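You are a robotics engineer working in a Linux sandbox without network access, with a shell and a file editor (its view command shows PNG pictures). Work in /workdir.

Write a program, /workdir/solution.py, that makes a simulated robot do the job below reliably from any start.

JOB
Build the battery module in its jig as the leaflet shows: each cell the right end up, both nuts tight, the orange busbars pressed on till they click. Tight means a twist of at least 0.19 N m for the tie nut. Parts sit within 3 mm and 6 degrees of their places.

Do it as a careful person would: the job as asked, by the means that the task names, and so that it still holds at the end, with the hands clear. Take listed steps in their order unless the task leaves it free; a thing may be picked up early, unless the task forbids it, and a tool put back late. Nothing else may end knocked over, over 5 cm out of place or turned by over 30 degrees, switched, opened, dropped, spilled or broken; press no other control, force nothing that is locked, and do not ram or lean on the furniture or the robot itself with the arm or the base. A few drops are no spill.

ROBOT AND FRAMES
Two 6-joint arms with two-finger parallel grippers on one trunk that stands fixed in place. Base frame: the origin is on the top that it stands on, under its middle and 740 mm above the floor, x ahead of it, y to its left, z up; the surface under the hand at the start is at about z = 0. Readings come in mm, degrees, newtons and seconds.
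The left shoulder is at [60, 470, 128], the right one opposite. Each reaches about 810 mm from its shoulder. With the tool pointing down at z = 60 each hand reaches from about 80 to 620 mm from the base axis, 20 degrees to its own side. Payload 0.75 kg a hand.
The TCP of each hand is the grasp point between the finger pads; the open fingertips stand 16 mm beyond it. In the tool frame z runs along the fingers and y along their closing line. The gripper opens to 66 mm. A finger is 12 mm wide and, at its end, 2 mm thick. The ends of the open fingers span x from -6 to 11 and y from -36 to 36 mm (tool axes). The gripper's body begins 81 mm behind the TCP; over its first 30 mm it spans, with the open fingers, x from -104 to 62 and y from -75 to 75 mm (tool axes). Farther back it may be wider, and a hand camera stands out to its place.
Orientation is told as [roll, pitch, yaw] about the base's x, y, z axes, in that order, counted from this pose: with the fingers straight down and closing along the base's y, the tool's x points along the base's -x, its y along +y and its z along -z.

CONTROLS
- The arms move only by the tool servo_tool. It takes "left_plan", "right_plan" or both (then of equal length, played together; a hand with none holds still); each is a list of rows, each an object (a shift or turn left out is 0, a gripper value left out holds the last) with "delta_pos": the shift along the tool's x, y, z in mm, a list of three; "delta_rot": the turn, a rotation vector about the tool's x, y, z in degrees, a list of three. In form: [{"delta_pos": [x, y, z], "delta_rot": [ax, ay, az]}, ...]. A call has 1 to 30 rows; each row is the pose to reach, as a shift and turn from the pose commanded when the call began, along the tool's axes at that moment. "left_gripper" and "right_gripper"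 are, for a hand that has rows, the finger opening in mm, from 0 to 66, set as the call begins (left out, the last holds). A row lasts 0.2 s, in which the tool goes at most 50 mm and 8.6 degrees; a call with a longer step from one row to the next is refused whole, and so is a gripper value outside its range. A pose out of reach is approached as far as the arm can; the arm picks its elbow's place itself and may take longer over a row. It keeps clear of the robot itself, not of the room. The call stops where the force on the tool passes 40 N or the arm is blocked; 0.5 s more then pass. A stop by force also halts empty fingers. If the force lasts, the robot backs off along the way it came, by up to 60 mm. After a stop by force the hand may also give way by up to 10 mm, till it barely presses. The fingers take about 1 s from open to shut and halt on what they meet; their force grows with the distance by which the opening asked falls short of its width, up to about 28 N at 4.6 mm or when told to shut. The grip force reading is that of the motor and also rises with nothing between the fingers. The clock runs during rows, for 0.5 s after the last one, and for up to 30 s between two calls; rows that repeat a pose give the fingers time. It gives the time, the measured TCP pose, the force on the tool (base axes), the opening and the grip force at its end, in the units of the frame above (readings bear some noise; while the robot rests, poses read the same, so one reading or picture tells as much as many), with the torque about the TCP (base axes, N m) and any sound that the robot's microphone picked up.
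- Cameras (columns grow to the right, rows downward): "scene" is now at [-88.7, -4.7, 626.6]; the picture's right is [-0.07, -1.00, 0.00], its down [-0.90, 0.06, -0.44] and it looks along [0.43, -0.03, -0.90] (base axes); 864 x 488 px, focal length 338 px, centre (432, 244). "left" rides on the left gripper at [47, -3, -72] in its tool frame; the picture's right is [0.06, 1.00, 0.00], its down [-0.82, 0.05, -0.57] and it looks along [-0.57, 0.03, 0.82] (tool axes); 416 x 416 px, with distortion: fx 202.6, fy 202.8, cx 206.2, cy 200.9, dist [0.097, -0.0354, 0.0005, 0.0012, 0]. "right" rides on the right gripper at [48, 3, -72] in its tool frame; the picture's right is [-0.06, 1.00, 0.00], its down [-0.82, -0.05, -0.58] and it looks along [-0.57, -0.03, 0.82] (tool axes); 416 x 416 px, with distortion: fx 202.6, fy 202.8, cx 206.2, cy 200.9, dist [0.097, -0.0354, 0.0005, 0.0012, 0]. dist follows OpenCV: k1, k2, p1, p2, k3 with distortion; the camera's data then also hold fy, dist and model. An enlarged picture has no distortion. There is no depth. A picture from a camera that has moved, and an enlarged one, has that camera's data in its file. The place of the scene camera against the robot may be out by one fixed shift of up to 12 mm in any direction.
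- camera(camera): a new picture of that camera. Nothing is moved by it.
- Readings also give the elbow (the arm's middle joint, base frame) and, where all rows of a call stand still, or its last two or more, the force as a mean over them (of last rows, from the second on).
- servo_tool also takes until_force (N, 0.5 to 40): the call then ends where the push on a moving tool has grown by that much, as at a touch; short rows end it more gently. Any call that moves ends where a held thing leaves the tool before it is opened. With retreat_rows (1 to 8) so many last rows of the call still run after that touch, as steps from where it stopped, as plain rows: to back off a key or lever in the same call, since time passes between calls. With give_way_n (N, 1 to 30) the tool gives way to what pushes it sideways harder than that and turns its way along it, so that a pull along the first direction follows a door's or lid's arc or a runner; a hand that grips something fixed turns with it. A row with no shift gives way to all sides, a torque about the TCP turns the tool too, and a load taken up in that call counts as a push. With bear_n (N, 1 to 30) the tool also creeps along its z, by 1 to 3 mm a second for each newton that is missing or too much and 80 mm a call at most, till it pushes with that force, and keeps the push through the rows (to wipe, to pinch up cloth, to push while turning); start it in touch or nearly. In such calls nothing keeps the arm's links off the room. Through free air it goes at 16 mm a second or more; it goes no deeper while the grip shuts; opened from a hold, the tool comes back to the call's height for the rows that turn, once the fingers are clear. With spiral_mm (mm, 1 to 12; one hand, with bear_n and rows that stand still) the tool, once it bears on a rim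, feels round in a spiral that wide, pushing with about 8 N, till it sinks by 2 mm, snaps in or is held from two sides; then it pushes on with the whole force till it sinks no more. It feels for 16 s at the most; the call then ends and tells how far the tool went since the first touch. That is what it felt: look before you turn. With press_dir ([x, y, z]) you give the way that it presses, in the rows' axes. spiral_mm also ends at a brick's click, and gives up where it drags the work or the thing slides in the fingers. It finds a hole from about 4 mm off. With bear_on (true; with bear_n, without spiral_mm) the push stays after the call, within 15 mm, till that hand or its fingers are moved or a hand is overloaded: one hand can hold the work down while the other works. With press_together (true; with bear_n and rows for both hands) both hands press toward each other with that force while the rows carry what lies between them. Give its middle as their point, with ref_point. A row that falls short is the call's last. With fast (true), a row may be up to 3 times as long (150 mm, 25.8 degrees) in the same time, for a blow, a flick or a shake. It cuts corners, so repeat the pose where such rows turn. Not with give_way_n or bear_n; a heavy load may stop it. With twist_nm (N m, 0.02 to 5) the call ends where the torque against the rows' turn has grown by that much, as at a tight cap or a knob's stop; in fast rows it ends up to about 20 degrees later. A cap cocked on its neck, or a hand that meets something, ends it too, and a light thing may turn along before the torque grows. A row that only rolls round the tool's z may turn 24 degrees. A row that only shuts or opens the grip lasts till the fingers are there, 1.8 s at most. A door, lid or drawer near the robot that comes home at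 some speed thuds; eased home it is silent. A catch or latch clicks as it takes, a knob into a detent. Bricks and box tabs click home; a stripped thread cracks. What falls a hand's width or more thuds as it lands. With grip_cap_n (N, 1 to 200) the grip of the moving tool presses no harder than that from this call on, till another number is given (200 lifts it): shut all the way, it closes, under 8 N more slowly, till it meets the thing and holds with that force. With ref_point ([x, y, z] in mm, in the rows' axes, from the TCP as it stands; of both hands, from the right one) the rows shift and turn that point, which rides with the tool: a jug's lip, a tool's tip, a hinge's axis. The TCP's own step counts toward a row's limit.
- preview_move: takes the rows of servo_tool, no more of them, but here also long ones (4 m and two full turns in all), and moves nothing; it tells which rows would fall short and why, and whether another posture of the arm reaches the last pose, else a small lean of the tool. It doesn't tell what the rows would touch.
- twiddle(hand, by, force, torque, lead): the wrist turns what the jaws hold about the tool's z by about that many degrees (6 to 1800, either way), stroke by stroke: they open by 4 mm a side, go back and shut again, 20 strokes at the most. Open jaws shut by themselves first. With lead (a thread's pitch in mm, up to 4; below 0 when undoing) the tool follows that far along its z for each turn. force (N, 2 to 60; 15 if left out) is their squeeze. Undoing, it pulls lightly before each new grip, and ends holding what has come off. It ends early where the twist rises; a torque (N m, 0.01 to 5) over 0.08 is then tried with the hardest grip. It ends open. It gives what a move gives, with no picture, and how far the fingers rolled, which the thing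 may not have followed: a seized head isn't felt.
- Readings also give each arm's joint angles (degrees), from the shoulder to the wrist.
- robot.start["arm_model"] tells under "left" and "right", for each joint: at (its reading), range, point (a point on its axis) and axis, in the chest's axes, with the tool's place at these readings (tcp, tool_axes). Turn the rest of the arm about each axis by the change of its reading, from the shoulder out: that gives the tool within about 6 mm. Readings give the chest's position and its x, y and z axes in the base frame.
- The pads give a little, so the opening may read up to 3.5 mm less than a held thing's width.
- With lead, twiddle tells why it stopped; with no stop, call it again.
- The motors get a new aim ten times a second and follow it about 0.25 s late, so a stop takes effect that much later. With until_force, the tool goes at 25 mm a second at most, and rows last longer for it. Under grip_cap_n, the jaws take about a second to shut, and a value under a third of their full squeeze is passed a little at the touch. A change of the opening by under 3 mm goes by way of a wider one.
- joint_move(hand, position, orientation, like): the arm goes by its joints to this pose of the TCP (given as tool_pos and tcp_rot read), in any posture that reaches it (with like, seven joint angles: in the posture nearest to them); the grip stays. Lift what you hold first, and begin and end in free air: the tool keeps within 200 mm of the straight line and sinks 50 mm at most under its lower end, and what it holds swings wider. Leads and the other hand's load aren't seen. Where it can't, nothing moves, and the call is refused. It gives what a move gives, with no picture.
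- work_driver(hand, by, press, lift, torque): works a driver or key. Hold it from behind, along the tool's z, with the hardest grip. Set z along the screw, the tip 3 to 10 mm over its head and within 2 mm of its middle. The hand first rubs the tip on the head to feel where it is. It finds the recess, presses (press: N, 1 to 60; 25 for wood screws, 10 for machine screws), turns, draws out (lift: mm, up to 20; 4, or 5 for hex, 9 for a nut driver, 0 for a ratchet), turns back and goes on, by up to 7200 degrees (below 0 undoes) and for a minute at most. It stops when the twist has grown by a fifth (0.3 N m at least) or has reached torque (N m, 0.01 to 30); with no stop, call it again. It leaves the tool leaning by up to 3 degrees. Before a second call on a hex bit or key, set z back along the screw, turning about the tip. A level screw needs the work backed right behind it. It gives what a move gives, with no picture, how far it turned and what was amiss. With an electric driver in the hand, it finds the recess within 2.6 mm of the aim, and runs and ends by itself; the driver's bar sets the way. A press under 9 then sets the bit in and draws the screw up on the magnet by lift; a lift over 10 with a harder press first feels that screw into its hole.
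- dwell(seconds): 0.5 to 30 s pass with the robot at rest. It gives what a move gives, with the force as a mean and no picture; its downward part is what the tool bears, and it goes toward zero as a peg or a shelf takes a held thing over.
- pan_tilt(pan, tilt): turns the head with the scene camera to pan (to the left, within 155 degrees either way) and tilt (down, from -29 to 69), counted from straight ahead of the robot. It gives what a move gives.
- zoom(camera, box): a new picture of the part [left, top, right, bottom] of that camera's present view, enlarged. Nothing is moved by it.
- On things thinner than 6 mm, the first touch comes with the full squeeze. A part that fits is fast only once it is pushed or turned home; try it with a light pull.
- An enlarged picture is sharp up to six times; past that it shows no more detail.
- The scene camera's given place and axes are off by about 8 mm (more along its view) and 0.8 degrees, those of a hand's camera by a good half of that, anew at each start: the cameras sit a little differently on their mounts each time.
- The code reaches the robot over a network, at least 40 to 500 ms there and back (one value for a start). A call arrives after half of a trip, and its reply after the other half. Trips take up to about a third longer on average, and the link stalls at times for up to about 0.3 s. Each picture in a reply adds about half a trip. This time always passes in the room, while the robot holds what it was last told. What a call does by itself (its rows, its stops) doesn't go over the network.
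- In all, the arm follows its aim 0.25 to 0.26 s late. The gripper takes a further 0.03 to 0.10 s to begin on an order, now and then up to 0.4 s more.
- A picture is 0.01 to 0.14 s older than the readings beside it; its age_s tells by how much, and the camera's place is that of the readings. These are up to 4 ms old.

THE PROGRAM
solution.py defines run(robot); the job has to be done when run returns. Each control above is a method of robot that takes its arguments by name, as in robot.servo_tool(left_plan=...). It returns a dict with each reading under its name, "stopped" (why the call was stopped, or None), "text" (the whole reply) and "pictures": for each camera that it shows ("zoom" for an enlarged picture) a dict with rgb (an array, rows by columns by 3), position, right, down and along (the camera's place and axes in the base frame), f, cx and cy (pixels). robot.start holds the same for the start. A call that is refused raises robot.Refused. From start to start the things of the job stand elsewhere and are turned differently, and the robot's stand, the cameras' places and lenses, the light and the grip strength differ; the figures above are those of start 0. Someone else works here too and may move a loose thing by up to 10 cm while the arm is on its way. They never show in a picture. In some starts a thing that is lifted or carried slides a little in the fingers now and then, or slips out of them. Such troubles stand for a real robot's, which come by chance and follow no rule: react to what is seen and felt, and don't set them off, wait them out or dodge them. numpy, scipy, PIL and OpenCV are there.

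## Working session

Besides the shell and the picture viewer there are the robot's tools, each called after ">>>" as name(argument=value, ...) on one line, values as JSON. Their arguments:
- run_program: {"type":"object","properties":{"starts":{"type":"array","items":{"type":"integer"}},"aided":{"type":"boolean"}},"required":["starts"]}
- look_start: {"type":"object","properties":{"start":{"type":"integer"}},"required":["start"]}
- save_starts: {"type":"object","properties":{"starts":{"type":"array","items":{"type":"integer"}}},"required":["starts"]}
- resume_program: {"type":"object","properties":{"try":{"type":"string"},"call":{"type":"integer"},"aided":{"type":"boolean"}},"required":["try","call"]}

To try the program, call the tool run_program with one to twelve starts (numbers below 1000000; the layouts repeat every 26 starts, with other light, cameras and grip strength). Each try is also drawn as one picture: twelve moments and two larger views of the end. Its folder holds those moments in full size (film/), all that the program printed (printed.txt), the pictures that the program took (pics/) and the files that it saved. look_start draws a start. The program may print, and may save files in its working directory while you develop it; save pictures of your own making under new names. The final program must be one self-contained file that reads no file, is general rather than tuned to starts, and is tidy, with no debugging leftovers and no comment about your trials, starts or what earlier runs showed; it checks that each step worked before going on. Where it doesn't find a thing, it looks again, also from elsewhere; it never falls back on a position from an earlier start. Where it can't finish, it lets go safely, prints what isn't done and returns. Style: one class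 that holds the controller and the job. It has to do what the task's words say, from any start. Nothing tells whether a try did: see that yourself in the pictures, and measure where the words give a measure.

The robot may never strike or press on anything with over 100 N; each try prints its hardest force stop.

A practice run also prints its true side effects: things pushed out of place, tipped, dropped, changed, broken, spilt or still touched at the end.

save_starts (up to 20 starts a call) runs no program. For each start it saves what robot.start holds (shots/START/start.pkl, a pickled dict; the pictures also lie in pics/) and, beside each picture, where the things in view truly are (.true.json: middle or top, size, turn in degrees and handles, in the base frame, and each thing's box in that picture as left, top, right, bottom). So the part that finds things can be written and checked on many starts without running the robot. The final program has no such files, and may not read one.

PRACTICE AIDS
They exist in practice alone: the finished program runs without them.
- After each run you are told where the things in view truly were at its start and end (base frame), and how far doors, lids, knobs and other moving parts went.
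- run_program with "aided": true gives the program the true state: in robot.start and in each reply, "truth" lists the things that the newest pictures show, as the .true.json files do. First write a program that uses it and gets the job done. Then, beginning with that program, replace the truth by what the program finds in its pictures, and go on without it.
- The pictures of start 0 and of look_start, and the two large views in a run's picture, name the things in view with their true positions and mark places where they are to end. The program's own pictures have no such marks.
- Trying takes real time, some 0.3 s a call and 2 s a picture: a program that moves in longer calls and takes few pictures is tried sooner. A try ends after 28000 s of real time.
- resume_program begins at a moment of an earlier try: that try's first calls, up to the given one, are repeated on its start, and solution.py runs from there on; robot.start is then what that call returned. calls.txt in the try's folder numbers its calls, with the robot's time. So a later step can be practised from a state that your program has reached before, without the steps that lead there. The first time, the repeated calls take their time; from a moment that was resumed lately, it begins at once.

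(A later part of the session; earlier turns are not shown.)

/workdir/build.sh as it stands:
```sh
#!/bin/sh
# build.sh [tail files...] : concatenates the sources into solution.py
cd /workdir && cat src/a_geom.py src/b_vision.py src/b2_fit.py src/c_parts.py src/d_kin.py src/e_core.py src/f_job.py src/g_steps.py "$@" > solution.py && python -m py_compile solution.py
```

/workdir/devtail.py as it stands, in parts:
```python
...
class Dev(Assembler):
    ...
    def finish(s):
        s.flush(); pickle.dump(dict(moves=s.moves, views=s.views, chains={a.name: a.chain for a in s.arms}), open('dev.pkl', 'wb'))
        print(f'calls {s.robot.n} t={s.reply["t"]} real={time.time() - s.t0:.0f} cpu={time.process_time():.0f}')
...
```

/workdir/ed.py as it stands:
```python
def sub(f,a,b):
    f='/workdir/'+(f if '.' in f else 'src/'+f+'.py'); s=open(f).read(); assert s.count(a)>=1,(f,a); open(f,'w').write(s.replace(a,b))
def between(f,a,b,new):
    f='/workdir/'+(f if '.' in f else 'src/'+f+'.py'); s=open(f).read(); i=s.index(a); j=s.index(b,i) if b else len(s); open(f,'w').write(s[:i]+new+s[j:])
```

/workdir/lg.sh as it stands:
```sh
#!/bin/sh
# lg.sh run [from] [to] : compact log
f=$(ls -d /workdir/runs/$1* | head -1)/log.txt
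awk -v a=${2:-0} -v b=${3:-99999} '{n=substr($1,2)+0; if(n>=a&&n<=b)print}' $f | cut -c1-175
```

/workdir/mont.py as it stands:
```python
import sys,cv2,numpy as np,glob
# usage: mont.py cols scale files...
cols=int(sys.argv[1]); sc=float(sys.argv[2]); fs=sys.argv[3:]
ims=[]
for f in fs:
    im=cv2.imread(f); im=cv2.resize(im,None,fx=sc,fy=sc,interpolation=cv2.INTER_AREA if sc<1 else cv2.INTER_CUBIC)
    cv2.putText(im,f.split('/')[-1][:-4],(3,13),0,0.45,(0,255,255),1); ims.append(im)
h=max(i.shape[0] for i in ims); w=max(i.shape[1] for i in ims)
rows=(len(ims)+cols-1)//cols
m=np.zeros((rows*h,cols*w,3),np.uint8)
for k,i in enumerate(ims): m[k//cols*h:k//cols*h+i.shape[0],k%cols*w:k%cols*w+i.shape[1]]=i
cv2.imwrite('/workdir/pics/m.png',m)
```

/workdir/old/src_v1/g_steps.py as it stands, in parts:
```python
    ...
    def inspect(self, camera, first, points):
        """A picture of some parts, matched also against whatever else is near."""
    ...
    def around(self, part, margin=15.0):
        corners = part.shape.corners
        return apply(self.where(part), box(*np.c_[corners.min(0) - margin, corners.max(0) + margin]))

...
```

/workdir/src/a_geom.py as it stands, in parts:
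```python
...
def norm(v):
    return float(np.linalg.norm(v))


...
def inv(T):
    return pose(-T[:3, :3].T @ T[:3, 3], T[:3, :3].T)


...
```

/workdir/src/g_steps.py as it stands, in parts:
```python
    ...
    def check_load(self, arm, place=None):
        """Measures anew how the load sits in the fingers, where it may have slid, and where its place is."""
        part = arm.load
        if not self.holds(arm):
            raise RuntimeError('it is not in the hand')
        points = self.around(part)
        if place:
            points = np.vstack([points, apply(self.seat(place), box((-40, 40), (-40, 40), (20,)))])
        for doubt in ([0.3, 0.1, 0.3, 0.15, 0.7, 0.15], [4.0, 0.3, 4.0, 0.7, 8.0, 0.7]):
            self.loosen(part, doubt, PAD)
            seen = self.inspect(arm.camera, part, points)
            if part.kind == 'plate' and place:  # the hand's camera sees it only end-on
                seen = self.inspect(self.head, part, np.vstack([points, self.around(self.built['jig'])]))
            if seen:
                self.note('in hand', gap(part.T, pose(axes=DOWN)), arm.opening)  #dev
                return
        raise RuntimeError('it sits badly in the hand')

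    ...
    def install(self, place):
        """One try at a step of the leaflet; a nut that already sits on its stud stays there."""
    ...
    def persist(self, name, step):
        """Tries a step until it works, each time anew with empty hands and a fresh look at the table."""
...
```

```bash
cd /workdir; ls runs | tail -30; ls runs/038_start8 runs/038_start8/film
```

```text
019_start1
020_start1
021_start1
022_start1
023_start1
024_start1
025_start1
026_start1
027_start1
028_start1
029_start3
029_start4
029_start5
029_start6
030_start6
031_start6
032_start6
033_start6
033_start7
033_start8
033_start9
034_start6
035_start6
036_start6
037_start1
037_start8
038_start3
038_start6
038_start8
038_start9
runs/038_start8:
calls.txt
cp_1.pkl
cp_10.pkl
cp_11.pkl
cp_12.pkl
cp_13.pkl
cp_14.pkl
cp_15.pkl
cp_16.pkl
cp_17.pkl
cp_18.pkl
cp_19.pkl
cp_2.pkl
cp_20.pkl
cp_3.pkl
cp_4.pkl
cp_5.pkl
cp_6.pkl
cp_7.pkl
cp_8.pkl
cp_9.pkl
dev.pkl
film
film.png
log.txt
pics
printed.txt
replies.txt
solution.py
v

runs/038_start8/film:
00_0s.png
01_62s.png
02_105s.png
03_172s.png
04_271s.png
05_381s.png
06_591s.png
07_775s.png
08_961s.png
09_1183s.png
10_1382s.png
11_1624s.png
```

```bash
cd /workdir; r=runs/038_start8/v; python mont.py 3 0.8 $r/0052.jpg $r/0055.jpg $r/0059.jpg $r/0080.jpg $r/0086.jpg $r/0091.jpg; grep -n "lowered" runs/038_start8/log.txt | head -30 | cut -c1-120
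```

```text
400:[59] ** lowered 2 [ 0.24 -0.16  5.41  0.26  1.37  0.14]
410:[65] ** lowered 2 [-0.51  0.24  4.57  0.22  2.41 -0.33]
422:[73] ** lowered 2 [-0.53  0.51  5.85  0.31  1.1  -0.01]
434:[80] ** lowered 2 [-0.05  0.42  4.78  0.14  2.38  0.05]
445:[86] ** lowered 2 [-1.03 -0.37  5.68 -0.13  1.99 -0.15]
455:[91] ** lowered 2 [-0.48  1.07  4.62  0.06  2.14  0.05]
555:[130] ** lowered 2 [-1.28  0.82  6.04  0.01  2.41 -0.05]
566:[137] ** lowered 2 [-0.57  0.63  6.04  0.25  2.25 -0.13]
578:[145] ** lowered 2 [-0.56  0.24  6.45 -0.03  1.36 -0.03]
591:[154] ** lowered 2 [-1.76  0.17  5.46  0.09  3.08 -0.26]
602:[160] ** lowered 2 [-1.34 -0.05  5.82  0.18  2.63 -0.18]
611:[165] ** lowered 2 [ 0.3   0.68  4.16 -0.15  2.43  0.18]
706:[199] ** lowered 2 [ 0.18  0.28  4.06 -0.11  2.38  0.07]
715:[204] ** lowered 2 [-0.74  0.67  4.82  0.19  2.8   0.2 ]
724:[209] ** lowered 2 [-0.89 -0.18  4.87 -0.09  2.4   0.3 ]
733:[214] ** lowered 2 [-0.35  0.81  5.23  0.15  2.93  0.01]
744:[220] ** lowered 2 [-0.58  0.01  6.12  0.08  2.1  -0.1 ]
754:[225] ** lowered 2 [-0.62  0.8   4.72  0.21  2.58  0.3 ]
848:[262] ** lowered 2 [-2.42 -0.11  5.27  0.72  2.32 -0.09]
857:[267] ** lowered 2 [-0.45 -0.35  3.78  0.07  1.62 -0.01]
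862:[269] ** lowered -3 [-0.68  0.13  3.72  0.12  1.58  0.18]
871:[274] ** lowered 2 [-0.16 -0.27  2.37  0.05  0.36  0.  ]
876:[276] ** lowered -3 [-1.57  0.11  0.33  0.33  0.1   0.18]
929:[300] ** lowered 10 [-0.72  0.1   9.74  0.01  0.44  0.05]
935:[302] ** lowered -3 [-0.7  -0.17  0.37 -0.2   0.65  0.06]
983:[331] ** lowered 10 [-0.82  0.33 12.   -0.14  0.53  0.26]
989:[333] ** lowered -3 [-1.04  0.1   0.81 -0.19  0.83  0.31]
1041:[354] ** lowered 10 [-0.81  0.36 10.5  -0.    0.59  0.1 ]
1048:[356] ** lowered -3 [-0.94  0.26  0.63 -0.41  0.95  0.22]
1099:[379] ** lowered 10 [-0.85  0.27 11.78  0.06  0.49  0.11]
```

View /workdir/pics/m.png

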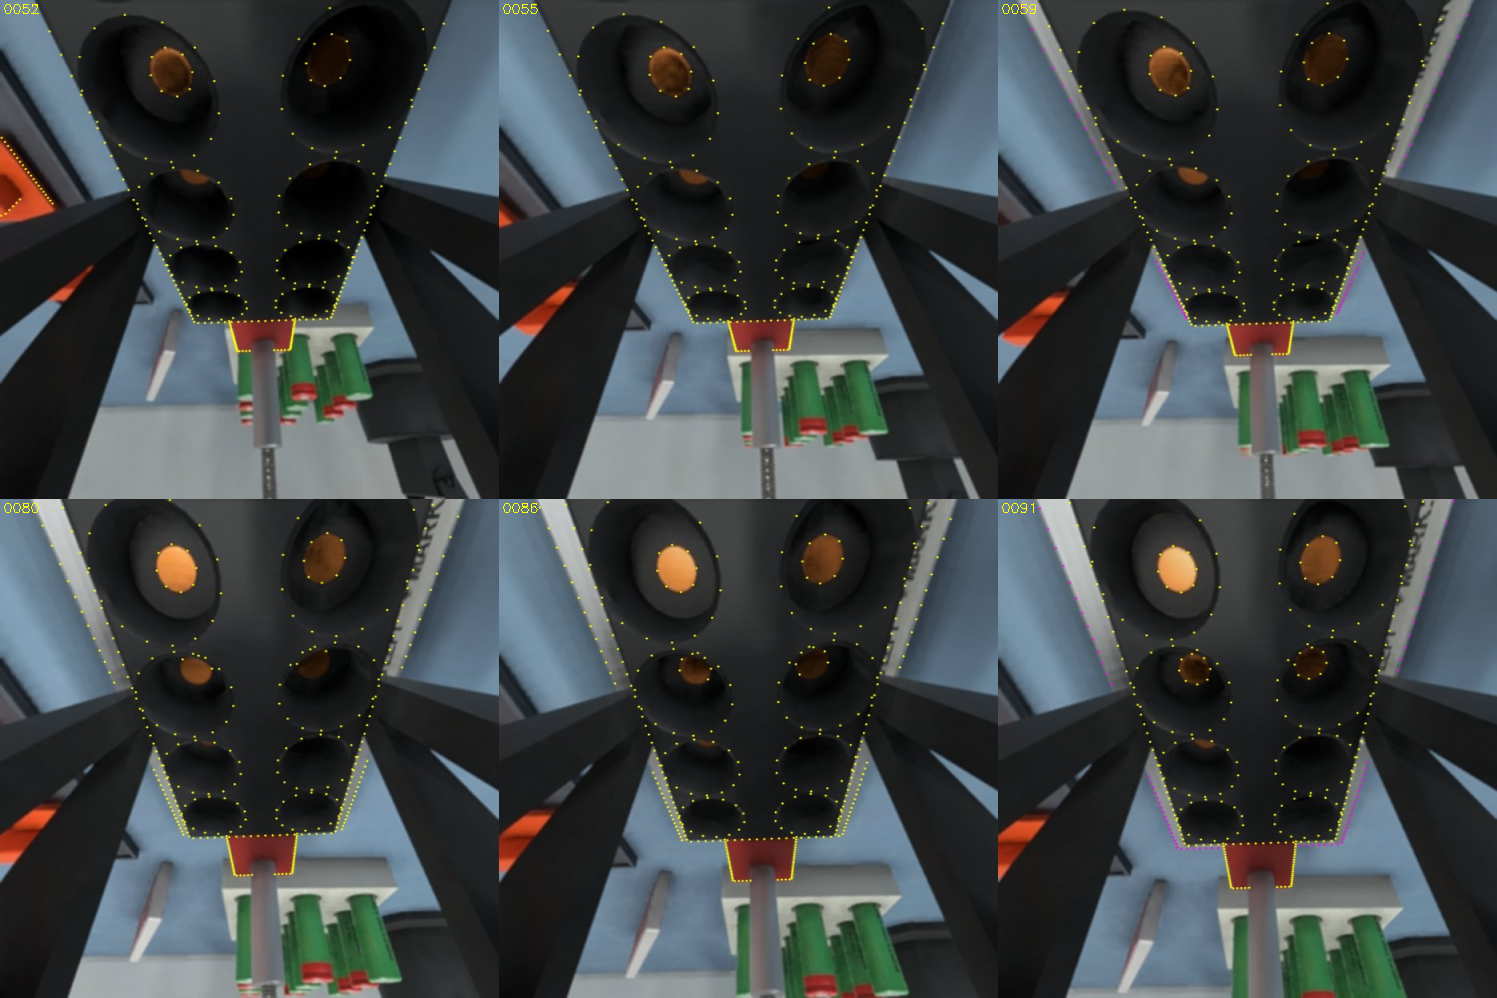

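```bash
cd /workdir; python - <<'E'
from ed import *
sub('src/g_steps.py',"""            if part.kind == 'plate' and place:  # the hand's camera sees it only end-on
                seen = self.inspect(self.head, part, np.vstack([points, self.around(self.built['jig'])]))
""","""            if place and part.kind in ('lower', 'plate'):  # the hand's camera does not show how their ends lie
                from_above = self.inspect(self.head, part, np.vstack([points, self.around(self.built['jig'])]))
                seen = from_above or (seen and part.kind == 'lower')
""")
E
cat > x5.py <<'E'
def run(robot):
    s = Dev(robot)
    try:
        s.todo = s.todo[:1] + s.todo[1:]
        s.persist('the jig', s.set_up)
        s.persist('lower', lambda: s.install(s.todo[0]))
    finally:
        s.finish()
E
./build.sh devtail.py x5.py
```

```text
(no output)
```

>>> run_program(starts=[6,8,9,2])

```text
start 6: the program ran to its end; ended at 121 s after 69 calls; force stops 0; side effects: none; picture: runs/039_start6/film.png
truly, at the start (base frame, mm): lower cell holder middle [89.0, -309.0, 47.0], turned 150.0 degrees; cooling plate middle [146.0, 197.0, 21.0], turned 67.0 degrees; upper cell holder middle [352.0, -341.0, 7.0], turned -97.0 degrees; module cell middle [331.0, 261.0, 39.0], turned -75.0 degrees; module cell middle [275.0, 292.0, 39.0], turned -28.0 degrees; module cell middle [297.0, 207.0, 39.0], turned 19.0 degrees; module cell middle [364.0, 315.0, 39.0], turned 66.0 degrees; module cell middle [397.0, 188.0, 39.0], turned 113.0 degrees; module cell middle [308.0, 164.0, 39.0], turned 160.0 degrees; module cell middle [353.0, 176.0, 39.0], turned -153.0 degrees; module cell middle [286.0, 250.0, 39.0], turned -106.0 degrees; module cell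 middle [342.0, 219.0, 39.0], turned -59.0 degrees; module cell middle [375.0, 273.0, 39.0], turned -12.0 degrees; module cell middle [319.0, 304.0, 39.0], turned 35.0 degrees; module cell middle [386.0, 230.0, 39.0], turned 82.0 degrees; insulated busbar middle [410.0, 40.0, 17.0], turned -96.0 degrees
truly, at the end (base frame, mm): lower cell holder middle [272.0, -40.0, 57.0], turned -90.0 degrees; cooling plate middle [146.0, 197.0, 21.0], turned 67.0 degrees; upper cell holder middle [352.0, -341.0, 7.0], turned -97.0 degrees; module cell middle [331.0, 261.0, 39.0], turned -75.0 degrees; module cell middle [275.0, 292.0, 39.0], turned -28.0 degrees; module cell middle [297.0, 207.0, 39.0], turned 19.0 degrees; module cell middle [364.0, 315.0, 39.0], turned 66.0 degrees; module cell middle [397.0, 188.0, 39.0], turned 113.0 degrees; module cell middle [308.0, 164.0, 39.0], turned 160.0 degrees; module cell middle [353.0, 176.0, 39.0], turned -153.0 degrees; module cell middle [286.0, 250.0, 39.0], turned -106.0 degrees; module cell middle [342.0, 219.0, 39.0], turned -59.0 degrees; module cell middle [375.0, 273.0, 39.0], turned -12.0 degrees; module cell middle [319.0, 304.0, 39.0], turned 35.0 degrees; module cell middle [386.0, 230.0, 39.0], turned 82.0 degrees; insulated busbar middle [410.0, 40.0, 17.0], turned -96.0 degrees
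calls 69 t=121.2 real=136 cpu=25

start 8: the program ran to its end; ended at 136 s after 89 calls; force stops 0; side effects: none; picture: runs/039_start8/film.png
truly, at the start (base frame, mm): lower cell holder middle [138.0, -308.0, 47.0], turned -155.0 degrees; cooling plate middle [392.0, 297.0, 21.0], turned -114.0 degrees; upper cell holder middle [315.0, -328.0, 7.0], turned -90.0 degrees; module cell middle [243.0, 319.0, 39.0], turned -93.0 degrees; module cell middle [199.0, 366.0, 39.0], turned -46.0 degrees; module cell middle [194.0, 278.0, 39.0], turned 1.0 degrees; module cell middle [291.0, 361.0, 39.0], turned 48.0 degrees; module cell middle [284.0, 229.0, 39.0], turned 95.0 degrees; module cell middle [192.0, 234.0, 39.0], turned 142.0 degrees; module cell middle [238.0, 231.0, 39.0], turned -171.0 degrees; module cell middle [197.0, 322.0, 39.0], turned -124.0 degrees; module cell middle [240.0, 275.0, 39.0], turned -77.0 degrees; module cell middle [289.0, 317.0, 39.0], turned -30.0 degrees; module cell middle [245.0, 363.0, 39.0], turned 17.0 degrees; module cell middle [286.0, 273.0, 39.0], turned 64.0 degrees; insulated busbar middle [409.0, 129.0, 17.0], turned -90.0 degrees
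truly, at the end (base frame, mm): lower cell holder middle [272.0, 10.0, 57.0], turned -90.0 degrees; cooling plate middle [392.0, 297.0, 21.0], turned -114.0 degrees; upper cell holder middle [315.0, -328.0, 7.0], turned -90.0 degrees; module cell middle [243.0, 319.0, 39.0], turned -93.0 degrees; module cell middle [199.0, 366.0, 39.0], turned -46.0 degrees; module cell middle [194.0, 278.0, 39.0], turned 1.0 degrees; module cell middle [291.0, 361.0, 39.0], turned 48.0 degrees; module cell middle [284.0, 229.0, 39.0], turned 95.0 degrees; module cell middle [192.0, 234.0, 39.0], turned 142.0 degrees; module cell middle [238.0, 231.0, 39.0], turned -171.0 degrees; module cell middle [197.0, 322.0, 39.0], turned -124.0 degrees; module cell middle [240.0, 275.0, 39.0], turned -77.0 degrees; module cell middle [289.0, 317.0, 39.0], turned -30.0 degrees; module cell middle [245.0, 363.0, 39.0], turned 17.0 degrees; module cell middle [286.0, 273.0, 39.0], turned 64.0 degrees; insulated busbar middle [409.0, 129.0, 17.0], turned -90.0 degrees
calls 89 t=135.2 real=158 cpu=26

start 9: the program ran to its end; ended at 133 s after 81 calls; force stops 0; side effects: none; picture: runs/039_start9/film.png
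truly, at the start (base frame, mm): lower cell holder middle [36.0, -247.0, 47.0], turned -124.0 degrees; cooling plate middle [278.0, 429.0, 21.0], turned -133.0 degrees; upper cell holder middle [231.0, -347.0, 7.0], turned -75.0 degrees; module cell middle [126.0, 212.0, 39.0], turned -64.0 degrees; module cell middle [65.0, 231.0, 39.0], turned -17.0 degrees; module cell middle [104.0, 152.0, 39.0], turned 30.0 degrees; module cell middle [148.0, 272.0, 39.0], turned 77.0 degrees; module cell middle [206.0, 153.0, 39.0], turned 124.0 degrees; module cell middle [124.0, 112.0, 39.0], turned 171.0 degrees; module cell middle [165.0, 133.0, 39.0], turned -142.0 degrees; module cell middle [85.0, 191.0, 39.0], turned -95.0 degrees; module cell middle [146.0, 172.0, 39.0], turned -48.0 degrees; module cell middle [167.0, 232.0, 39.0], turned -1.0 degrees; module cell middle [106.0, 251.0, 39.0], turned 46.0 degrees; module cell middle [187.0, 193.0, 39.0], turned 93.0 degrees; insulated busbar middle [336.0, 70.0, 17.0], turned -78.0 degrees
truly, at the end (base frame, mm): lower cell holder middle [222.0, -40.0, 57.0], turned -90.0 degrees; cooling plate middle [278.0, 429.0, 21.0], turned -133.0 degrees; upper cell holder middle [231.0, -347.0, 7.0], turned -75.0 degrees; module cell middle [126.0, 212.0, 39.0], turned -64.0 degrees; module cell middle [65.0, 231.0, 39.0], turned -17.0 degrees; module cell middle [104.0, 152.0, 39.0], turned 30.0 degrees; module cell middle [148.0, 272.0, 39.0], turned 77.0 degrees; module cell middle [206.0, 153.0, 39.0], turned 124.0 degrees; module cell middle [124.0, 112.0, 39.0], turned 171.0 degrees; module cell middle [165.0, 133.0, 39.0], turned -142.0 degrees; module cell middle [85.0, 191.0, 39.0], turned -95.0 degrees; module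 cell middle [146.0, 172.0, 39.0], turned -48.0 degrees; module cell middle [167.0, 232.0, 39.0], turned -1.0 degrees; module cell middle [106.0, 251.0, 39.0], turned 46.0 degrees; module cell middle [187.0, 193.0, 39.0], turned 93.0 degrees; insulated busbar middle [336.0, 70.0, 17.0], turned -78.0 degrees
calls 81 t=132.5 real=146 cpu=26

start 2: the program ran to its end; ended at 138 s after 78 calls; force stops 0; side effects: none; picture: runs/039_start2/film.png
truly, at the start (base frame, mm): lower cell holder middle [61.0, -183.0, 47.0], turned 109.0 degrees; cooling plate middle [346.0, 263.0, 21.0], turned 74.0 degrees; upper cell holder middle [319.0, -435.0, 7.0], turned 4.0 degrees; module cell middle [103.0, 253.0, 39.0], turned -80.0 degrees; module cell middle [49.0, 288.0, 39.0], turned -33.0 degrees; module cell middle [65.0, 201.0, 39.0], turned 14.0 degrees; module cell middle [140.0, 304.0, 39.0], turned 61.0 degrees; module cell middle [163.0, 174.0, 39.0], turned 108.0 degrees; module cell middle [73.0, 158.0, 39.0], turned 155.0 degrees; module cell middle [118.0, 166.0, 39.0], turned -158.0 degrees; module cell middle [57.0, 245.0, 39.0], turned -111.0 degrees; module cell middle [110.0, 210.0, 39.0], turned -64.0 degrees; module cell middle [148.0, 261.0, 39.0], turned -17.0 degrees; module cell middle [95.0, 296.0, 39.0], turned 30.0 degrees; module cell middle [156.0, 218.0, 39.0], turned 77.0 degrees; insulated busbar middle [400.0, 44.0, 17.0], turned -92.0 degrees
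truly, at the end (base frame, mm): lower cell holder middle [222.0, -40.0, 57.0], turned -90.0 degrees; cooling plate middle [346.0, 263.0, 21.0], turned 74.0 degrees; upper cell holder middle [319.0, -435.0, 7.0], turned 4.0 degrees; module cell middle [103.0, 253.0, 39.0], turned -80.0 degrees; module cell middle [49.0, 288.0, 39.0], turned -33.0 degrees; module cell middle [65.0, 201.0, 39.0], turned 14.0 degrees; module cell middle [140.0, 304.0, 39.0], turned 61.0 degrees; module cell middle [163.0, 174.0, 39.0], turned 108.0 degrees; module cell middle [73.0, 158.0, 39.0], turned 155.0 degrees; module cell middle [118.0, 166.0, 39.0], turned -158.0 degrees; module cell middle [57.0, 245.0, 39.0], turned -111.0 degrees; module cell middle [110.0, 210.0, 39.0], turned -64.0 degrees; module cell middle [148.0, 261.0, 39.0], turned -17.0 degrees; module cell middle [95.0, 296.0, 39.0], turned 30.0 degrees; module cell middle [156.0, 218.0, 39.0], turned 77.0 degrees; insulated busbar middle [400.0, 44.0, 17.0], turned -92.0 degrees
calls 78 t=137.6 real=146 cpu=24
```

```bash
cd /workdir; for s in 6 8 9 2; do echo == $s; grep -E "lowered|s sees (jig|lower)|MISHAP|verified|in hand" runs/039_start$s/log.txt | awk '{n=substr($1,2)+0; if(n>45)print}' | cut -c1-130; done
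```

```text
== 6
[51] ** in hand [-28.35   0.09  21.08  -0.23   0.14 179.82] 61.1
[55]    s sees jig12 ok n=168 share=0.89 surp=1.3 step=[-0.7  -0.12  1.22  0.12 -0.08  0.02]
[55]    s sees lower14 ok n=261 share=0.79 surp=1.4 step=[-0.68  0.63  0.89 -0.03 -0.05  0.04]
[55] ** in hand [-28.36   0.09  21.15  -0.31   0.04 179.84] 61.1
[58]    s sees jig12 ok n=209 share=0.90 surp=1.4 step=[ 0.13 -0.41 -0.16  0.15 -0.16  0.06]
[58]    s sees lower14 ok n=253 share=0.71 surp=1.4 step=[-0.3   0.57  0.71 -0.09 -0.1   0.04]
[58] ** in hand [-28.36   0.08  21.17  -0.29  -0.08 179.85] 61.1
[61]    s sees jig12 ok n=215 share=0.91 surp=1.0 step=[ 0.13 -0.07 -0.28  0.11 -0.1   0.05]
[61]    s sees lower14 ok n=235 share=0.65 surp=1.1 step=[ 0.01  0.55  0.21 -0.11  0.09 -0.03]
[61] ** in hand [-28.36   0.08  21.22  -0.29  -0.03 179.86] 61.1
[61] ** lowered 2 [ 0.42 -0.08  1.34 -0.08  0.23  0.22]
[64]    s sees jig12 ok n=214 share=0.92 surp=0.7 step=[-0.05  0.04 -0.11  0.09 -0.05  0.05]
[64]    s sees lower14 ok n=181 share=0.51 surp=1.0 step=[-0.02  0.45 -0.33  0.03  0.17  0.02]
[64] ** in hand [-28.3    0.11  21.42   0.18   0.06 179.85] 61.1
[64] ** lowered -3 [-0.35  0.39  0.85 -0.11  0.03  0.22]
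[69]    s sees jig12 ok n=260 share=0.92 surp=0.4 step=[-0.08  0.01  0.23  0.03 -0.02  0.04]
[69]    s sees lower14 ok n=379 share=0.73 surp=1.7 step=[-0.08  1.06  0.    0.01 -0.02  0.12]
[69] ** verified lower [ 0.41  0.24  0.91 -0.1  -0.06  0.13] 0.6 1.0
== 8
[47] ** in hand [  23.9     0.04   15.51  -18.83    0.25 -178.96] 61.0
[51]    s sees jig12 ok n=166 share=0.73 surp=3.0 step=[-1.7  -2.19  2.84  0.22 -0.01  0.15]
[51]    s sees lower14 NO n=299 share=0.72 surp=6.2 step=[-1.16  2.11  5.83  0.01  0.96 -0.38]
[51] ** in hand [ 23.99   0.04  15.52  18.87  -0.27 179.  ] 61.0
[56]    s sees jig12 ok n=208 share=0.89 surp=4.9 step=[-3.04  0.69  5.22  0.11  0.6   0.02]
[56]    s sees lower14 ok n=292 share=0.71 surp=3.1 step=[ 0.88  1.59  2.11  0.08  0.31 -0.31]
[56] ** in hand [ 24.02  -0.    15.5   18.82  -0.36 178.99] 61.0
[60]    s sees jig12 ok n=223 share=0.89 surp=2.1 step=[-0.18 -0.25 -0.26  0.08  0.34  0.01]
[60]    s sees lower14 ok n=266 share=0.68 surp=1.5 step=[ 0.08  0.76  0.75  0.03  0.09 -0.03]
[60] ** in hand [ 23.98   0.01  16.01  16.67  -0.52 179.22] 61.0
[60] ** lowered 2 [-0.32  0.51  3.7  -0.06  1.86  0.12]
[63]    s sees jig12 ok n=223 share=0.89 surp=1.3 step=[ 0.06 -0.26 -0.37  0.07  0.2   0.03]
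[63]    s sees lower14 ok n=264 share=0.69 surp=1.3 step=[-0.03  0.48  0.76 -0.04  0.03  0.04]
[63] ** in hand [  23.94    0.02   16.47  -14.55    0.6  -179.4 ] 61.0
[63] ** lowered -3 [-0.21  0.59  3.51  0.08  1.71 -0.02]
[67]    s sees jig12 ok n=207 share=0.90 surp=0.9 step=[ 0.18 -0.22 -0.48  0.01  0.13 -0.01]
[67]    s sees lower14 ok n=301 share=0.72 surp=1.3 step=[-0.25  0.28  1.13 -0.05 -0.11  0.14]
[67] ** in hand [  23.96    0.03   16.54  -14.19    0.7  -179.42] 61.0
[70]    s sees jig12 ok n=220 share=0.88 surp=0.8 step=[ 0.19 -0.08 -0.58  0.04  0.11  0.  ]
[70]    s sees lower14 ok n=266 share=0.70 surp=1.0 step=[ 0.06  0.17  0.59 -0.07 -0.08 -0.07]
[70] ** in hand [  23.85    0.02   17.13  -11.59    0.79 -179.58] 61.0
[70] ** lowered 2 [-0.45 -0.05  3.74  0.09  1.8   0.26]
[73]    s sees jig12 ok n=219 share=0.87 surp=0.6 step=[ 0.02 -0.06 -0.36  0.04  0.09  0.  ]
[73]    s sees lower14 ok n=268 share=0.70 surp=0.8 step=[ 0.06  0.09  0.48 -0.02 -0.05 -0.07]
[73] ** in hand [  23.76    0.03   17.65   -9.15    0.89 -179.66] 61.0
[73] ** lowered -3 [-0.47  0.25  3.62  0.16  1.83  0.25]
[77]    s sees jig12 ok n=208 share=0.93 surp=0.3 step=[-0.06  0.01 -0.07  0.    0.05  0.02]
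[77]    s sees lower14 ok n=297 share=0.74 surp=1.4 step=[-0.25 -0.14  1.36 -0.08 -0.1   0.06]
[77] ** in hand [  23.8     0.01   17.68   -8.94    0.98 -179.7 ] 61.0
[80]    s sees jig12 ok n=217 share=0.90 surp=0.5 step=[ 0.12  0.01 -0.38  0.06 -0.03  0.  ]
[80]    s sees lower14 ok n=283 share=0.71 surp=0.5 step=[-0.27 -0.01  0.26  0.05 -0.01 -0.02]
[80] ** in hand [  23.78    0.01   17.69   -8.94    1.   -179.68] 61.0
[80] ** lowered 2 [-1.39 -0.29  2.67 -0.19 -0.03  0.03]
[83]    s sees jig12 ok n=219 share=0.88 surp=0.5 step=[ 0.12 -0.01 -0.21  0.01  0.07  0.02]
[83]    s sees lower14 ok n=239 share=0.69 surp=0.7 step=[ 0.12  0.35  0.17  0.06 -0.02 -0.05]
[83] ** in hand [  23.81    0.01   17.64   -9.01    1.03 -179.67] 61.0
[83] ** lowered -3 [-1.2  -0.03  0.91 -0.06  0.14 -0.03]
[89]    s sees jig12 ok n=260 share=0.95 surp=0.3 step=[-0.05 -0.19 -0.19 -0.02  0.02  0.03]
[89]    s sees lower14 ok n=341 share=0.77 surp=1.0 step=[-0.04  0.43  0.3  -0.11  0.16  0.03]
[89] ** verified lower [-0.11  0.14  0.25 -0.06  0.07  0.  ] 0.2 0.4
== 9
[51] ** in hand [   5.41    0.02   21.79  -18.84    0.23 -178.75] 61.0
[55]    s sees jig12 ok n=165 share=0.92 surp=1.2 step=[-0.44  0.1   1.01  0.03 -0.14  0.08]
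[55]    s sees lower14 ok n=292 share=0.73 surp=1.9 step=[ 0.31  0.59  1.35 -0.01 -0.03  0.01]
[55] ** in hand [   5.47    0.02   21.76  -18.84    0.19 -178.8 ] 61.0
[58]    s sees jig12 ok n=209 share=0.93 surp=0.9 step=[-0.27 -0.23 -0.09  0.11  0.04  0.07]
[58]    s sees lower14 ok n=259 share=0.66 surp=1.6 step=[ 0.03  0.34  1.09 -0.03 -0.15 -0.01]
[58] ** in hand [   5.59    0.01   21.73  -18.87    0.38 -178.78] 61.0
[61]    s sees jig12 ok n=209 share=0.93 surp=0.9 step=[ 0.21 -0.18 -0.51  0.11 -0.01  0.05]
[61]    s sees lower14 ok n=241 share=0.59 surp=1.4 step=[-0.03  0.46  0.53  0.03 -0.23 -0.05]
[61] ** in hand [   5.3     0.     21.77  -16.65    0.61 -178.98] 61.0
[61] ** lowered 2 [-0.86  0.6   3.98  0.43  1.78 -0.05]
[65]    s sees jig12 ok n=208 share=0.92 surp=0.5 step=[ 0.01 -0.19 -0.2   0.05  0.04  0.04]
[65]    s sees lower14 ok n=271 share=0.67 surp=2.1 step=[ 0.18  0.39  1.   -0.16 -0.45 -0.08]
[65] ** in hand [   5.3    -0.03   21.77  -16.62    0.81 -178.97] 61.0
[72]    s sees jig12 ok n=210 share=0.90 surp=0.7 step=[ 0.2  -0.14 -0.42  0.09  0.02  0.03]
[72]    s sees lower14 ok n=241 share=0.62 surp=1.9 step=[-0.1   0.24  0.96 -0.1  -0.31 -0.05]
[72] ** in hand [   5.1    -0.03   21.79  -14.54    0.9  -179.17] 61.0
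[72] ** lowered 2 [-0.58  0.35  3.7   0.3   1.74  0.09]
[75]    s sees jig12 ok n=211 share=0.91 surp=0.6 step=[ 0.12 -0.15 -0.49  0.07  0.02  0.02]
[75]    s sees lower14 ok n=210 share=0.52 surp=1.1 step=[ 0.05  0.48  0.47 -0.02  0.    0.08]
[75] ** in hand [   5.12   -0.03   21.81  -14.6     0.9  -179.2 ] 61.0
[75] ** lowered -3 [-0.16  0.16  0.26  0.19  0.07  0.19]
[81]    s sees jig12 ok n=260 share=0.98 surp=0.8 step=[-0.05 -0.37 -0.18  0.04  0.11  0.  ]
[81]    s sees lower14 ok n=407 share=0.75 surp=1.6 step=[-0.13  1.    0.19 -0.07  0.18 -0.02]
[81] ** verified lower [0.27 0.27 0.47 0.19 0.07 0.23] 0.7 0.6
== 2
[50] ** in hand [   4.2    -0.06   20.86  -18.53    0.37 -178.88] 61.1
[55]    s sees jig12 ok n=168 share=0.86 surp=1.1 step=[-0.25  0.07  1.02  0.11  0.06 -0.06]
[55]    s sees lower14 ok n=256 share=0.74 surp=1.0 step=[ 0.48 -0.83 -0.27  0.11 -0.26 -0.01]
[55] ** in hand [   4.37   -0.04   20.83  -18.5     0.51 -178.89] 61.1
[58]    s sees jig12 ok n=204 share=0.86 surp=1.0 step=[-0.15  0.14 -0.02  0.11  0.11  0.06]
[58]    s sees lower14 ok n=271 share=0.62 surp=1.3 step=[-0.14 -0.33  0.22 -0.18  0.17 -0.13]
[58] ** in hand [   4.46   -0.04   20.82  -18.51    0.56 -178.87] 61.1
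[61]    s sees jig12 ok n=207 share=0.83 surp=0.7 step=[-0.02  0.05 -0.52  0.08  0.03  0.07]
[61]    s sees lower14 ok n=219 share=0.60 surp=1.3 step=[ 0.29 -0.18  0.5   0.18  0.17 -0.06]
[61] ** in hand [   4.26   -0.05   20.75  -15.75    0.56 -179.13] 61.1
[61] ** lowered 2 [-0.76  0.36  3.82 -0.34  1.87  0.11]
[65]    s sees jig12 ok n=204 share=0.85 surp=0.4 step=[-0.12  0.05 -0.2   0.06 -0.    0.02]
[65]    s sees lower14 ok n=272 share=0.64 surp=1.6 step=[ 0.13  0.18  1.21 -0.22  0.03 -0.04]
[65] ** in hand [   4.33   -0.05   20.71  -16.06    0.65 -179.1 ] 61.1
[69]    s sees jig12 ok n=209 share=0.87 surp=0.7 step=[ 0.05  0.03 -0.56  0.08  0.06  0.02]
[69]    s sees lower14 ok n=250 share=0.62 surp=1.4 step=[ 0.01 -0.48  0.33 -0.24  0.02  0.03]
[69] ** in hand [   4.33   -0.04   20.74  -16.12    0.67 -179.14] 61.1
[69] ** lowered 2 [-0.47  0.19  1.74 -0.15  0.28 -0.24]
[72]    s sees jig12 ok n=209 share=0.84 surp=0.6 step=[ 0.02  0.17 -0.21  0.09  0.02  0.  ]
[72]    s sees lower14 ok n=209 share=0.55 surp=1.0 step=[-0.14 -0.25  0.15 -0.18  0.07 -0.  ]
[72] ** in hand [   4.36   -0.03   20.71  -16.22    0.6  -179.13] 61.1
[72] ** lowered -3 [-0.6   0.53  0.03 -0.07  0.26 -0.09]
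[78]    s sees jig12 ok n=260 share=0.92 surp=0.5 step=[ 0.15  0.07 -0.03  0.03  0.05  0.04]
[78]    s sees lower14 ok n=426 share=0.78 surp=1.0 step=[-0.12  0.1   0.48 -0.13  0.2  -0.05]
[78] ** verified lower [-0.32  0.23  0.05 -0.16  0.09 -0.16] 0.6 0.2
```

```bash
cd /workdir; grep -H -i -E "left the tool|thud|slid|drop" runs/*/replies.txt | cut -c1-260 | head -40; echo; for f in runs/0{2,3}*/log.txt; do echo $f $(grep -c CHECKPOINT $f) $(grep -c MISHAP $f); done
```

```text
runs/012_start2/replies.txt:149 servo_tool None ['heard: thud']
runs/021_start1/replies.txt:441 servo_tool stopped in row 9 (right hand): the held thing left the tool; the commanded pose is now the measured one ['stopped in row 9 (right hand): the held thing left the tool; the commanded pose is now the measured one']
runs/033_start6/replies.txt:586 servo_tool stopped in row 11 (right hand): the held thing left the tool; the commanded pose is now the measured one ['stopped in row 11 (right hand): the held thing left the tool; the commanded pose is now the measured one']
runs/033_start8/replies.txt:133 servo_tool None ['heard: thud']

runs/020_start1/log.txt 0 0
runs/021_start1/log.txt 1 0
runs/022_start1/log.txt 0 0
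runs/023_start1/log.txt 2 0
runs/024_start1/log.txt 0 0
runs/025_start1/log.txt 2 0
runs/026_start1/log.txt 1 6
runs/028_start1/log.txt 4 0
runs/029_start3/log.txt 16 6
runs/029_start4/log.txt 20 0
runs/029_start5/log.txt 20 0
runs/029_start6/log.txt 0 6
runs/030_start6/log.txt 0 0
runs/033_start6/log.txt 15 7
runs/033_start7/log.txt 20 8
runs/033_start8/log.txt 0 6
runs/033_start9/log.txt 16 7
runs/035_start6/log.txt 0 0
runs/036_start6/log.txt 0 0
runs/037_start1/log.txt 0 0
runs/037_start8/log.txt 0 0
runs/038_start3/log.txt 20 0
runs/038_start6/log.txt 20 1
runs/038_start8/log.txt 20 4
runs/038_start9/log.txt 20 0
runs/039_start2/log.txt 0 0
runs/039_start6/log.txt 0 0
runs/039_start8/log.txt 0 0
runs/039_start9/log.txt 0 0
```

```bash
cd /workdir; ./lg.sh 021_start1 425 445 | grep -v " sees " | tail -14; echo; ./lg.sh 033_start6 570 600 | grep -v " sees " | tail -24; cat runs/033_start6/printed.txt | head -20; ls runs/033_start6/film runs/021_start1/film
```

```text
[428] ** roll 85 [62.39 24.69 77.23  1.   77.89 84.15] None [-2.3, -8.1, 9.5] [0.01, -0.09, 0.07] 24.5 650.1
[430] ** roll -85 [ 62.51  25.22  77.35   1.27  77.2  -84.31] None [0.8, 2.4, 2.9] [-0.23, 0.02, 0.03] 38.7 654.3
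[431] ** nut [0. 0. 8. 0. 0. 0.]
[432] r move to [272.2 159.6 113.2] err=[ 1.77 -0.35  0.59  0.03 -0.27  0.1 ] F=[-3.9, -13.0, -0.7] g=38.7 
[433] r move to [270.9 160.  113. ] err=[ 0.34  0.16  0.17  0.26 -0.3   0.15] F=[6.7, 16.8, 6.8] g=37.6 
[434] r move to [269.9 158.2 116.3] err=[-0.66 -1.64  3.57 -0.15  0.18 -0.18] F=[2.6, 8.7, 2.8] g=38.7 
[435] r move to [270.2 159.9 112.8] err=[-0.37  0.06  0.07  0.05 -0.06  0.18] F=[2.6, 9.6, 11.1] g=38.7 
[436] r move to [269.7 158.9 113.5] err=[-0.88 -0.97  0.75 -0.24  0.16 -0.16] F=[2.3, 5.1, 0.9] g=38.7 
[437] r move to [269.8 159.7 112.8] err=[-0.77 -0.13  0.06  0.   -0.15  0.28] F=[2.5, 8.7, 12.8] g=38.7 
[438] r move to [269.4 158.1 113.2] err=[-1.17 -1.73  0.46 -0.09  0.26 -0.08] F=[-4.6, -13.4, -3.9] g=38.7 
[439] r move to [269.6 158.8 112.9] err=[-0.99 -1.09  0.15 -0.41 -0.07  0.35] F=[-4.3, -14.9, 2.0] g=38.7 
[441] ** roll 85 [71.82 57.11 22.    0.3  76.28 74.93] stopped in row 9 (right hand): the held thing left the tool; the commanded pose is now the measured one [-3.4, -12.0, -2
[441] CHECKPOINT nut_down t=678.9 real=34

[574] ** choice nut right 0.7 0.7 200 [  0.   0.  21.   0.   0. 180.]
[575] r move to [ 451.5 -324.9   84.1] err=[-1.06 -1.59 -1.9  -0.05 -0.14 -0.31] F=[1.7, -0.6, 3.7] g=38.3 
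[577] r move to [ 452.  -323.7   40.5] err=[-0.96 -0.17 -0.71  0.03  0.09  0.12] F=[1.3, 0.8, 2.9] g=38.3 
[579] r move (contact) to [ 454.4 -323.2   21. ] err=[ 1.36  0.28 -0.12 -0.03 -0.05  0.05] F=[2.2, 0.0, 3.3] g=38.3 
[580] r move to [ 454.1 -322.9   21. ] err=[ 1.08  0.57 -0.05  0.06 -0.01  0.05] F=[8.0, 2.6, -3.1] g=38.3 
[581] r move to [ 454.  -323.    21.2] err=[ 0.98  0.47  0.15  0.06 -0.01  0.05] F=[9.2, 4.1, -3.5] g=38.3 
[582] r move to [ 453.7 -323.1   21.3] err=[ 0.68  0.37  0.25  0.06 -0.01  0.05] F=[7.3, 3.1, -3.3] g=38.3 
[583] ** gripped 24.9 32.9 [ 0.18 -0.45  0.73 -0.09 -0.18 -0.06]
[584] r move (contact) to [ 452.3 -324.2   66.8] err=[-0.91 -0.26 -0.13 -0.07  0.19 -0.02] F=[-0.1, 0.3, -5.1] g=24.9 
[585] ** in hand [  1.05   0.17  21.01   2.98   0.99 179.83] 24.9
[586] r move to [ 392.7 -242.3  148. ] err=[ 125.84 -101.38   -2.32    0.24    0.33  -43.48] F=[-6.6, -5.6, -1.7] g=0.0 stopped in row 11 (right hand): the held thing left the
[586] ** MISHAP a tie nut the right arm did not get where it was sent
[588] r move (contact) to [ 399.6 -245.1  185.5] err=[ 4.31 -0.98  7.09  0.54 -0.6  -0.45] F=[-0.6, 0.5, -5.0] g=9.9 
[590] r move to [ 333.1 -439.5  230.3] err=[ 3.03  0.6   0.04 -0.1   0.01  0.41] F=[4.4, 0.2, 0.9] g=9.9 
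[599] found nut 1.51 [ 453. -264.    0.] 0
[599] ** choice nut right 0.8 0.7 200 [  0.   0.  21.   0.   0. 180.]
[600] r move to [ 455.5 -265.8   86.2] err=[ 0.08 -1.6   0.14 -0.03  0.19 -0.42] F=[1.6, 0.3, 4.0] g=37.8 
Trouble with a plus-up cell: it catches on its way in.
Trouble with a tie nut: it has turned too far in the hand.
Trouble with a tie nut: the right arm did not get where it was sent.
Trouble with a tie nut: it is not seen in its place.
Trouble with a tie nut: it is not where it was seen.
Trouble with a tie nut: it has turned too far in the hand.
Trouble with a tie nut: it has turned too far in the hand.
Not done: a tie nut, a tie nut, a busbar, a busbar, a busbar
calls 794 t=1250.7 real=1257 cpu=83
runs/021_start1/film:
00_648s.png
01_648s.png
02_648s.png
03_648s.png
04_648s.png
05_648s.png
06_679s.png
07_679s.png
08_679s.png
09_679s.png
10_679s.png
11_679s.png

runs/033_start6/film:
00_0s.png
01_47s.png
02_91s.png
03_150s.png
04_214s.png
05_299s.png
06_417s.png
07_580s.png
08_765s.png
09_944s.png
10_1104s.png
11_1251s.png
```

```bash
cd /workdir; cat > t32.py <<'E'
import glob,re,numpy as np
for f in sorted(glob.glob('runs/0[23]*/log.txt')):
    kind=None; seq=[]; n=0; out=[]
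    for l in open(f):
        if '** choice' in l: kind=l.split()[3]; seq=[]
        m=re.search(r'\[(\d+)\] \*\* in hand \[(.*)\] (\S+)',l)
        if m:
            v=np.array(m.group(2).split(),float); seq.append(v)
            if len(seq)==1: n+=1
            if len(seq)==2:
                from scipy.spatial.transform import Rotation as R
                d=seq[1][:3]-seq[0][:3]; a=(R.from_rotvec(seq[1][3:],degrees=True)*R.from_rotvec(seq[0][3:],degrees=True).inv()).as_rotvec(degrees=True)
                if np.linalg.norm(d)>1.2 or np.linalg.norm(a[:2])>1.5: out.append(f'   {m.group(1)} {kind} {d.round(1)} {a.round(1)}')
    if n>3: print(f,n); print('\n'.join(out))
E
python t32.py
```

```text
runs/028_start1/log.txt 5

runs/029_start3/log.txt 19
   373 upper [ 0.9 -0.1  3.5] [0.1 0.1 0. ]
runs/029_start4/log.txt 21
   118 minus [ 3.7  0.3 -3.1] [-0.2  1.7  0.2]
runs/029_start5/log.txt 22

runs/033_start6/log.txt 22
   187 minus [0.4 1.5 2.4] [-1.4 -0.1  0.8]
   214 minus [-0.2 -1.3  2.7] [ 1.2 -0.8 -0.5]
   492 plate [-0.8  0.1 -0.9] [-0.4 -0.1 -0. ]
runs/033_start7/log.txt 31
   324 plus [-0.3 -0.2  1.8] [ 0.2 -0.8  0.1]
   548 plus [-3.   3.   0.9] [-2.5 -2.3  0.7]
   594 plus [-1.2 -0.1  0.7] [-0.1 -0.9 -1.1]
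   623 plate [ 1.2  0.1 -0.2] [-0.3 -0.5 -0. ]
runs/033_start9/log.txt 21
   468 plate [-2.1  0.2 -0.2] [ 0.  -6.4  0. ]
runs/038_start3/log.txt 21
   54 lower [0.7 0.1 2.4] [-0.2  0.3  0.1]
   354 plate [0.1 1.3 3.1] [-2.1 -0.1 -0.1]
runs/038_start6/log.txt 21
   192 minus [-0.5 -0.1  2.2] [ 0.  -1.1 -0.1]
   358 plus [ 1.1 -0.2 -0.7] [ 0.1  0.7 -0.1]
   381 plate [-1.  -0.  -0.7] [-0.1  0.2  0. ]
   727 busbar [ 0.7 -0.1  1.7] [ 0.   0.3 -0.2]
runs/038_start8/log.txt 27

runs/038_start9/log.txt 22
```

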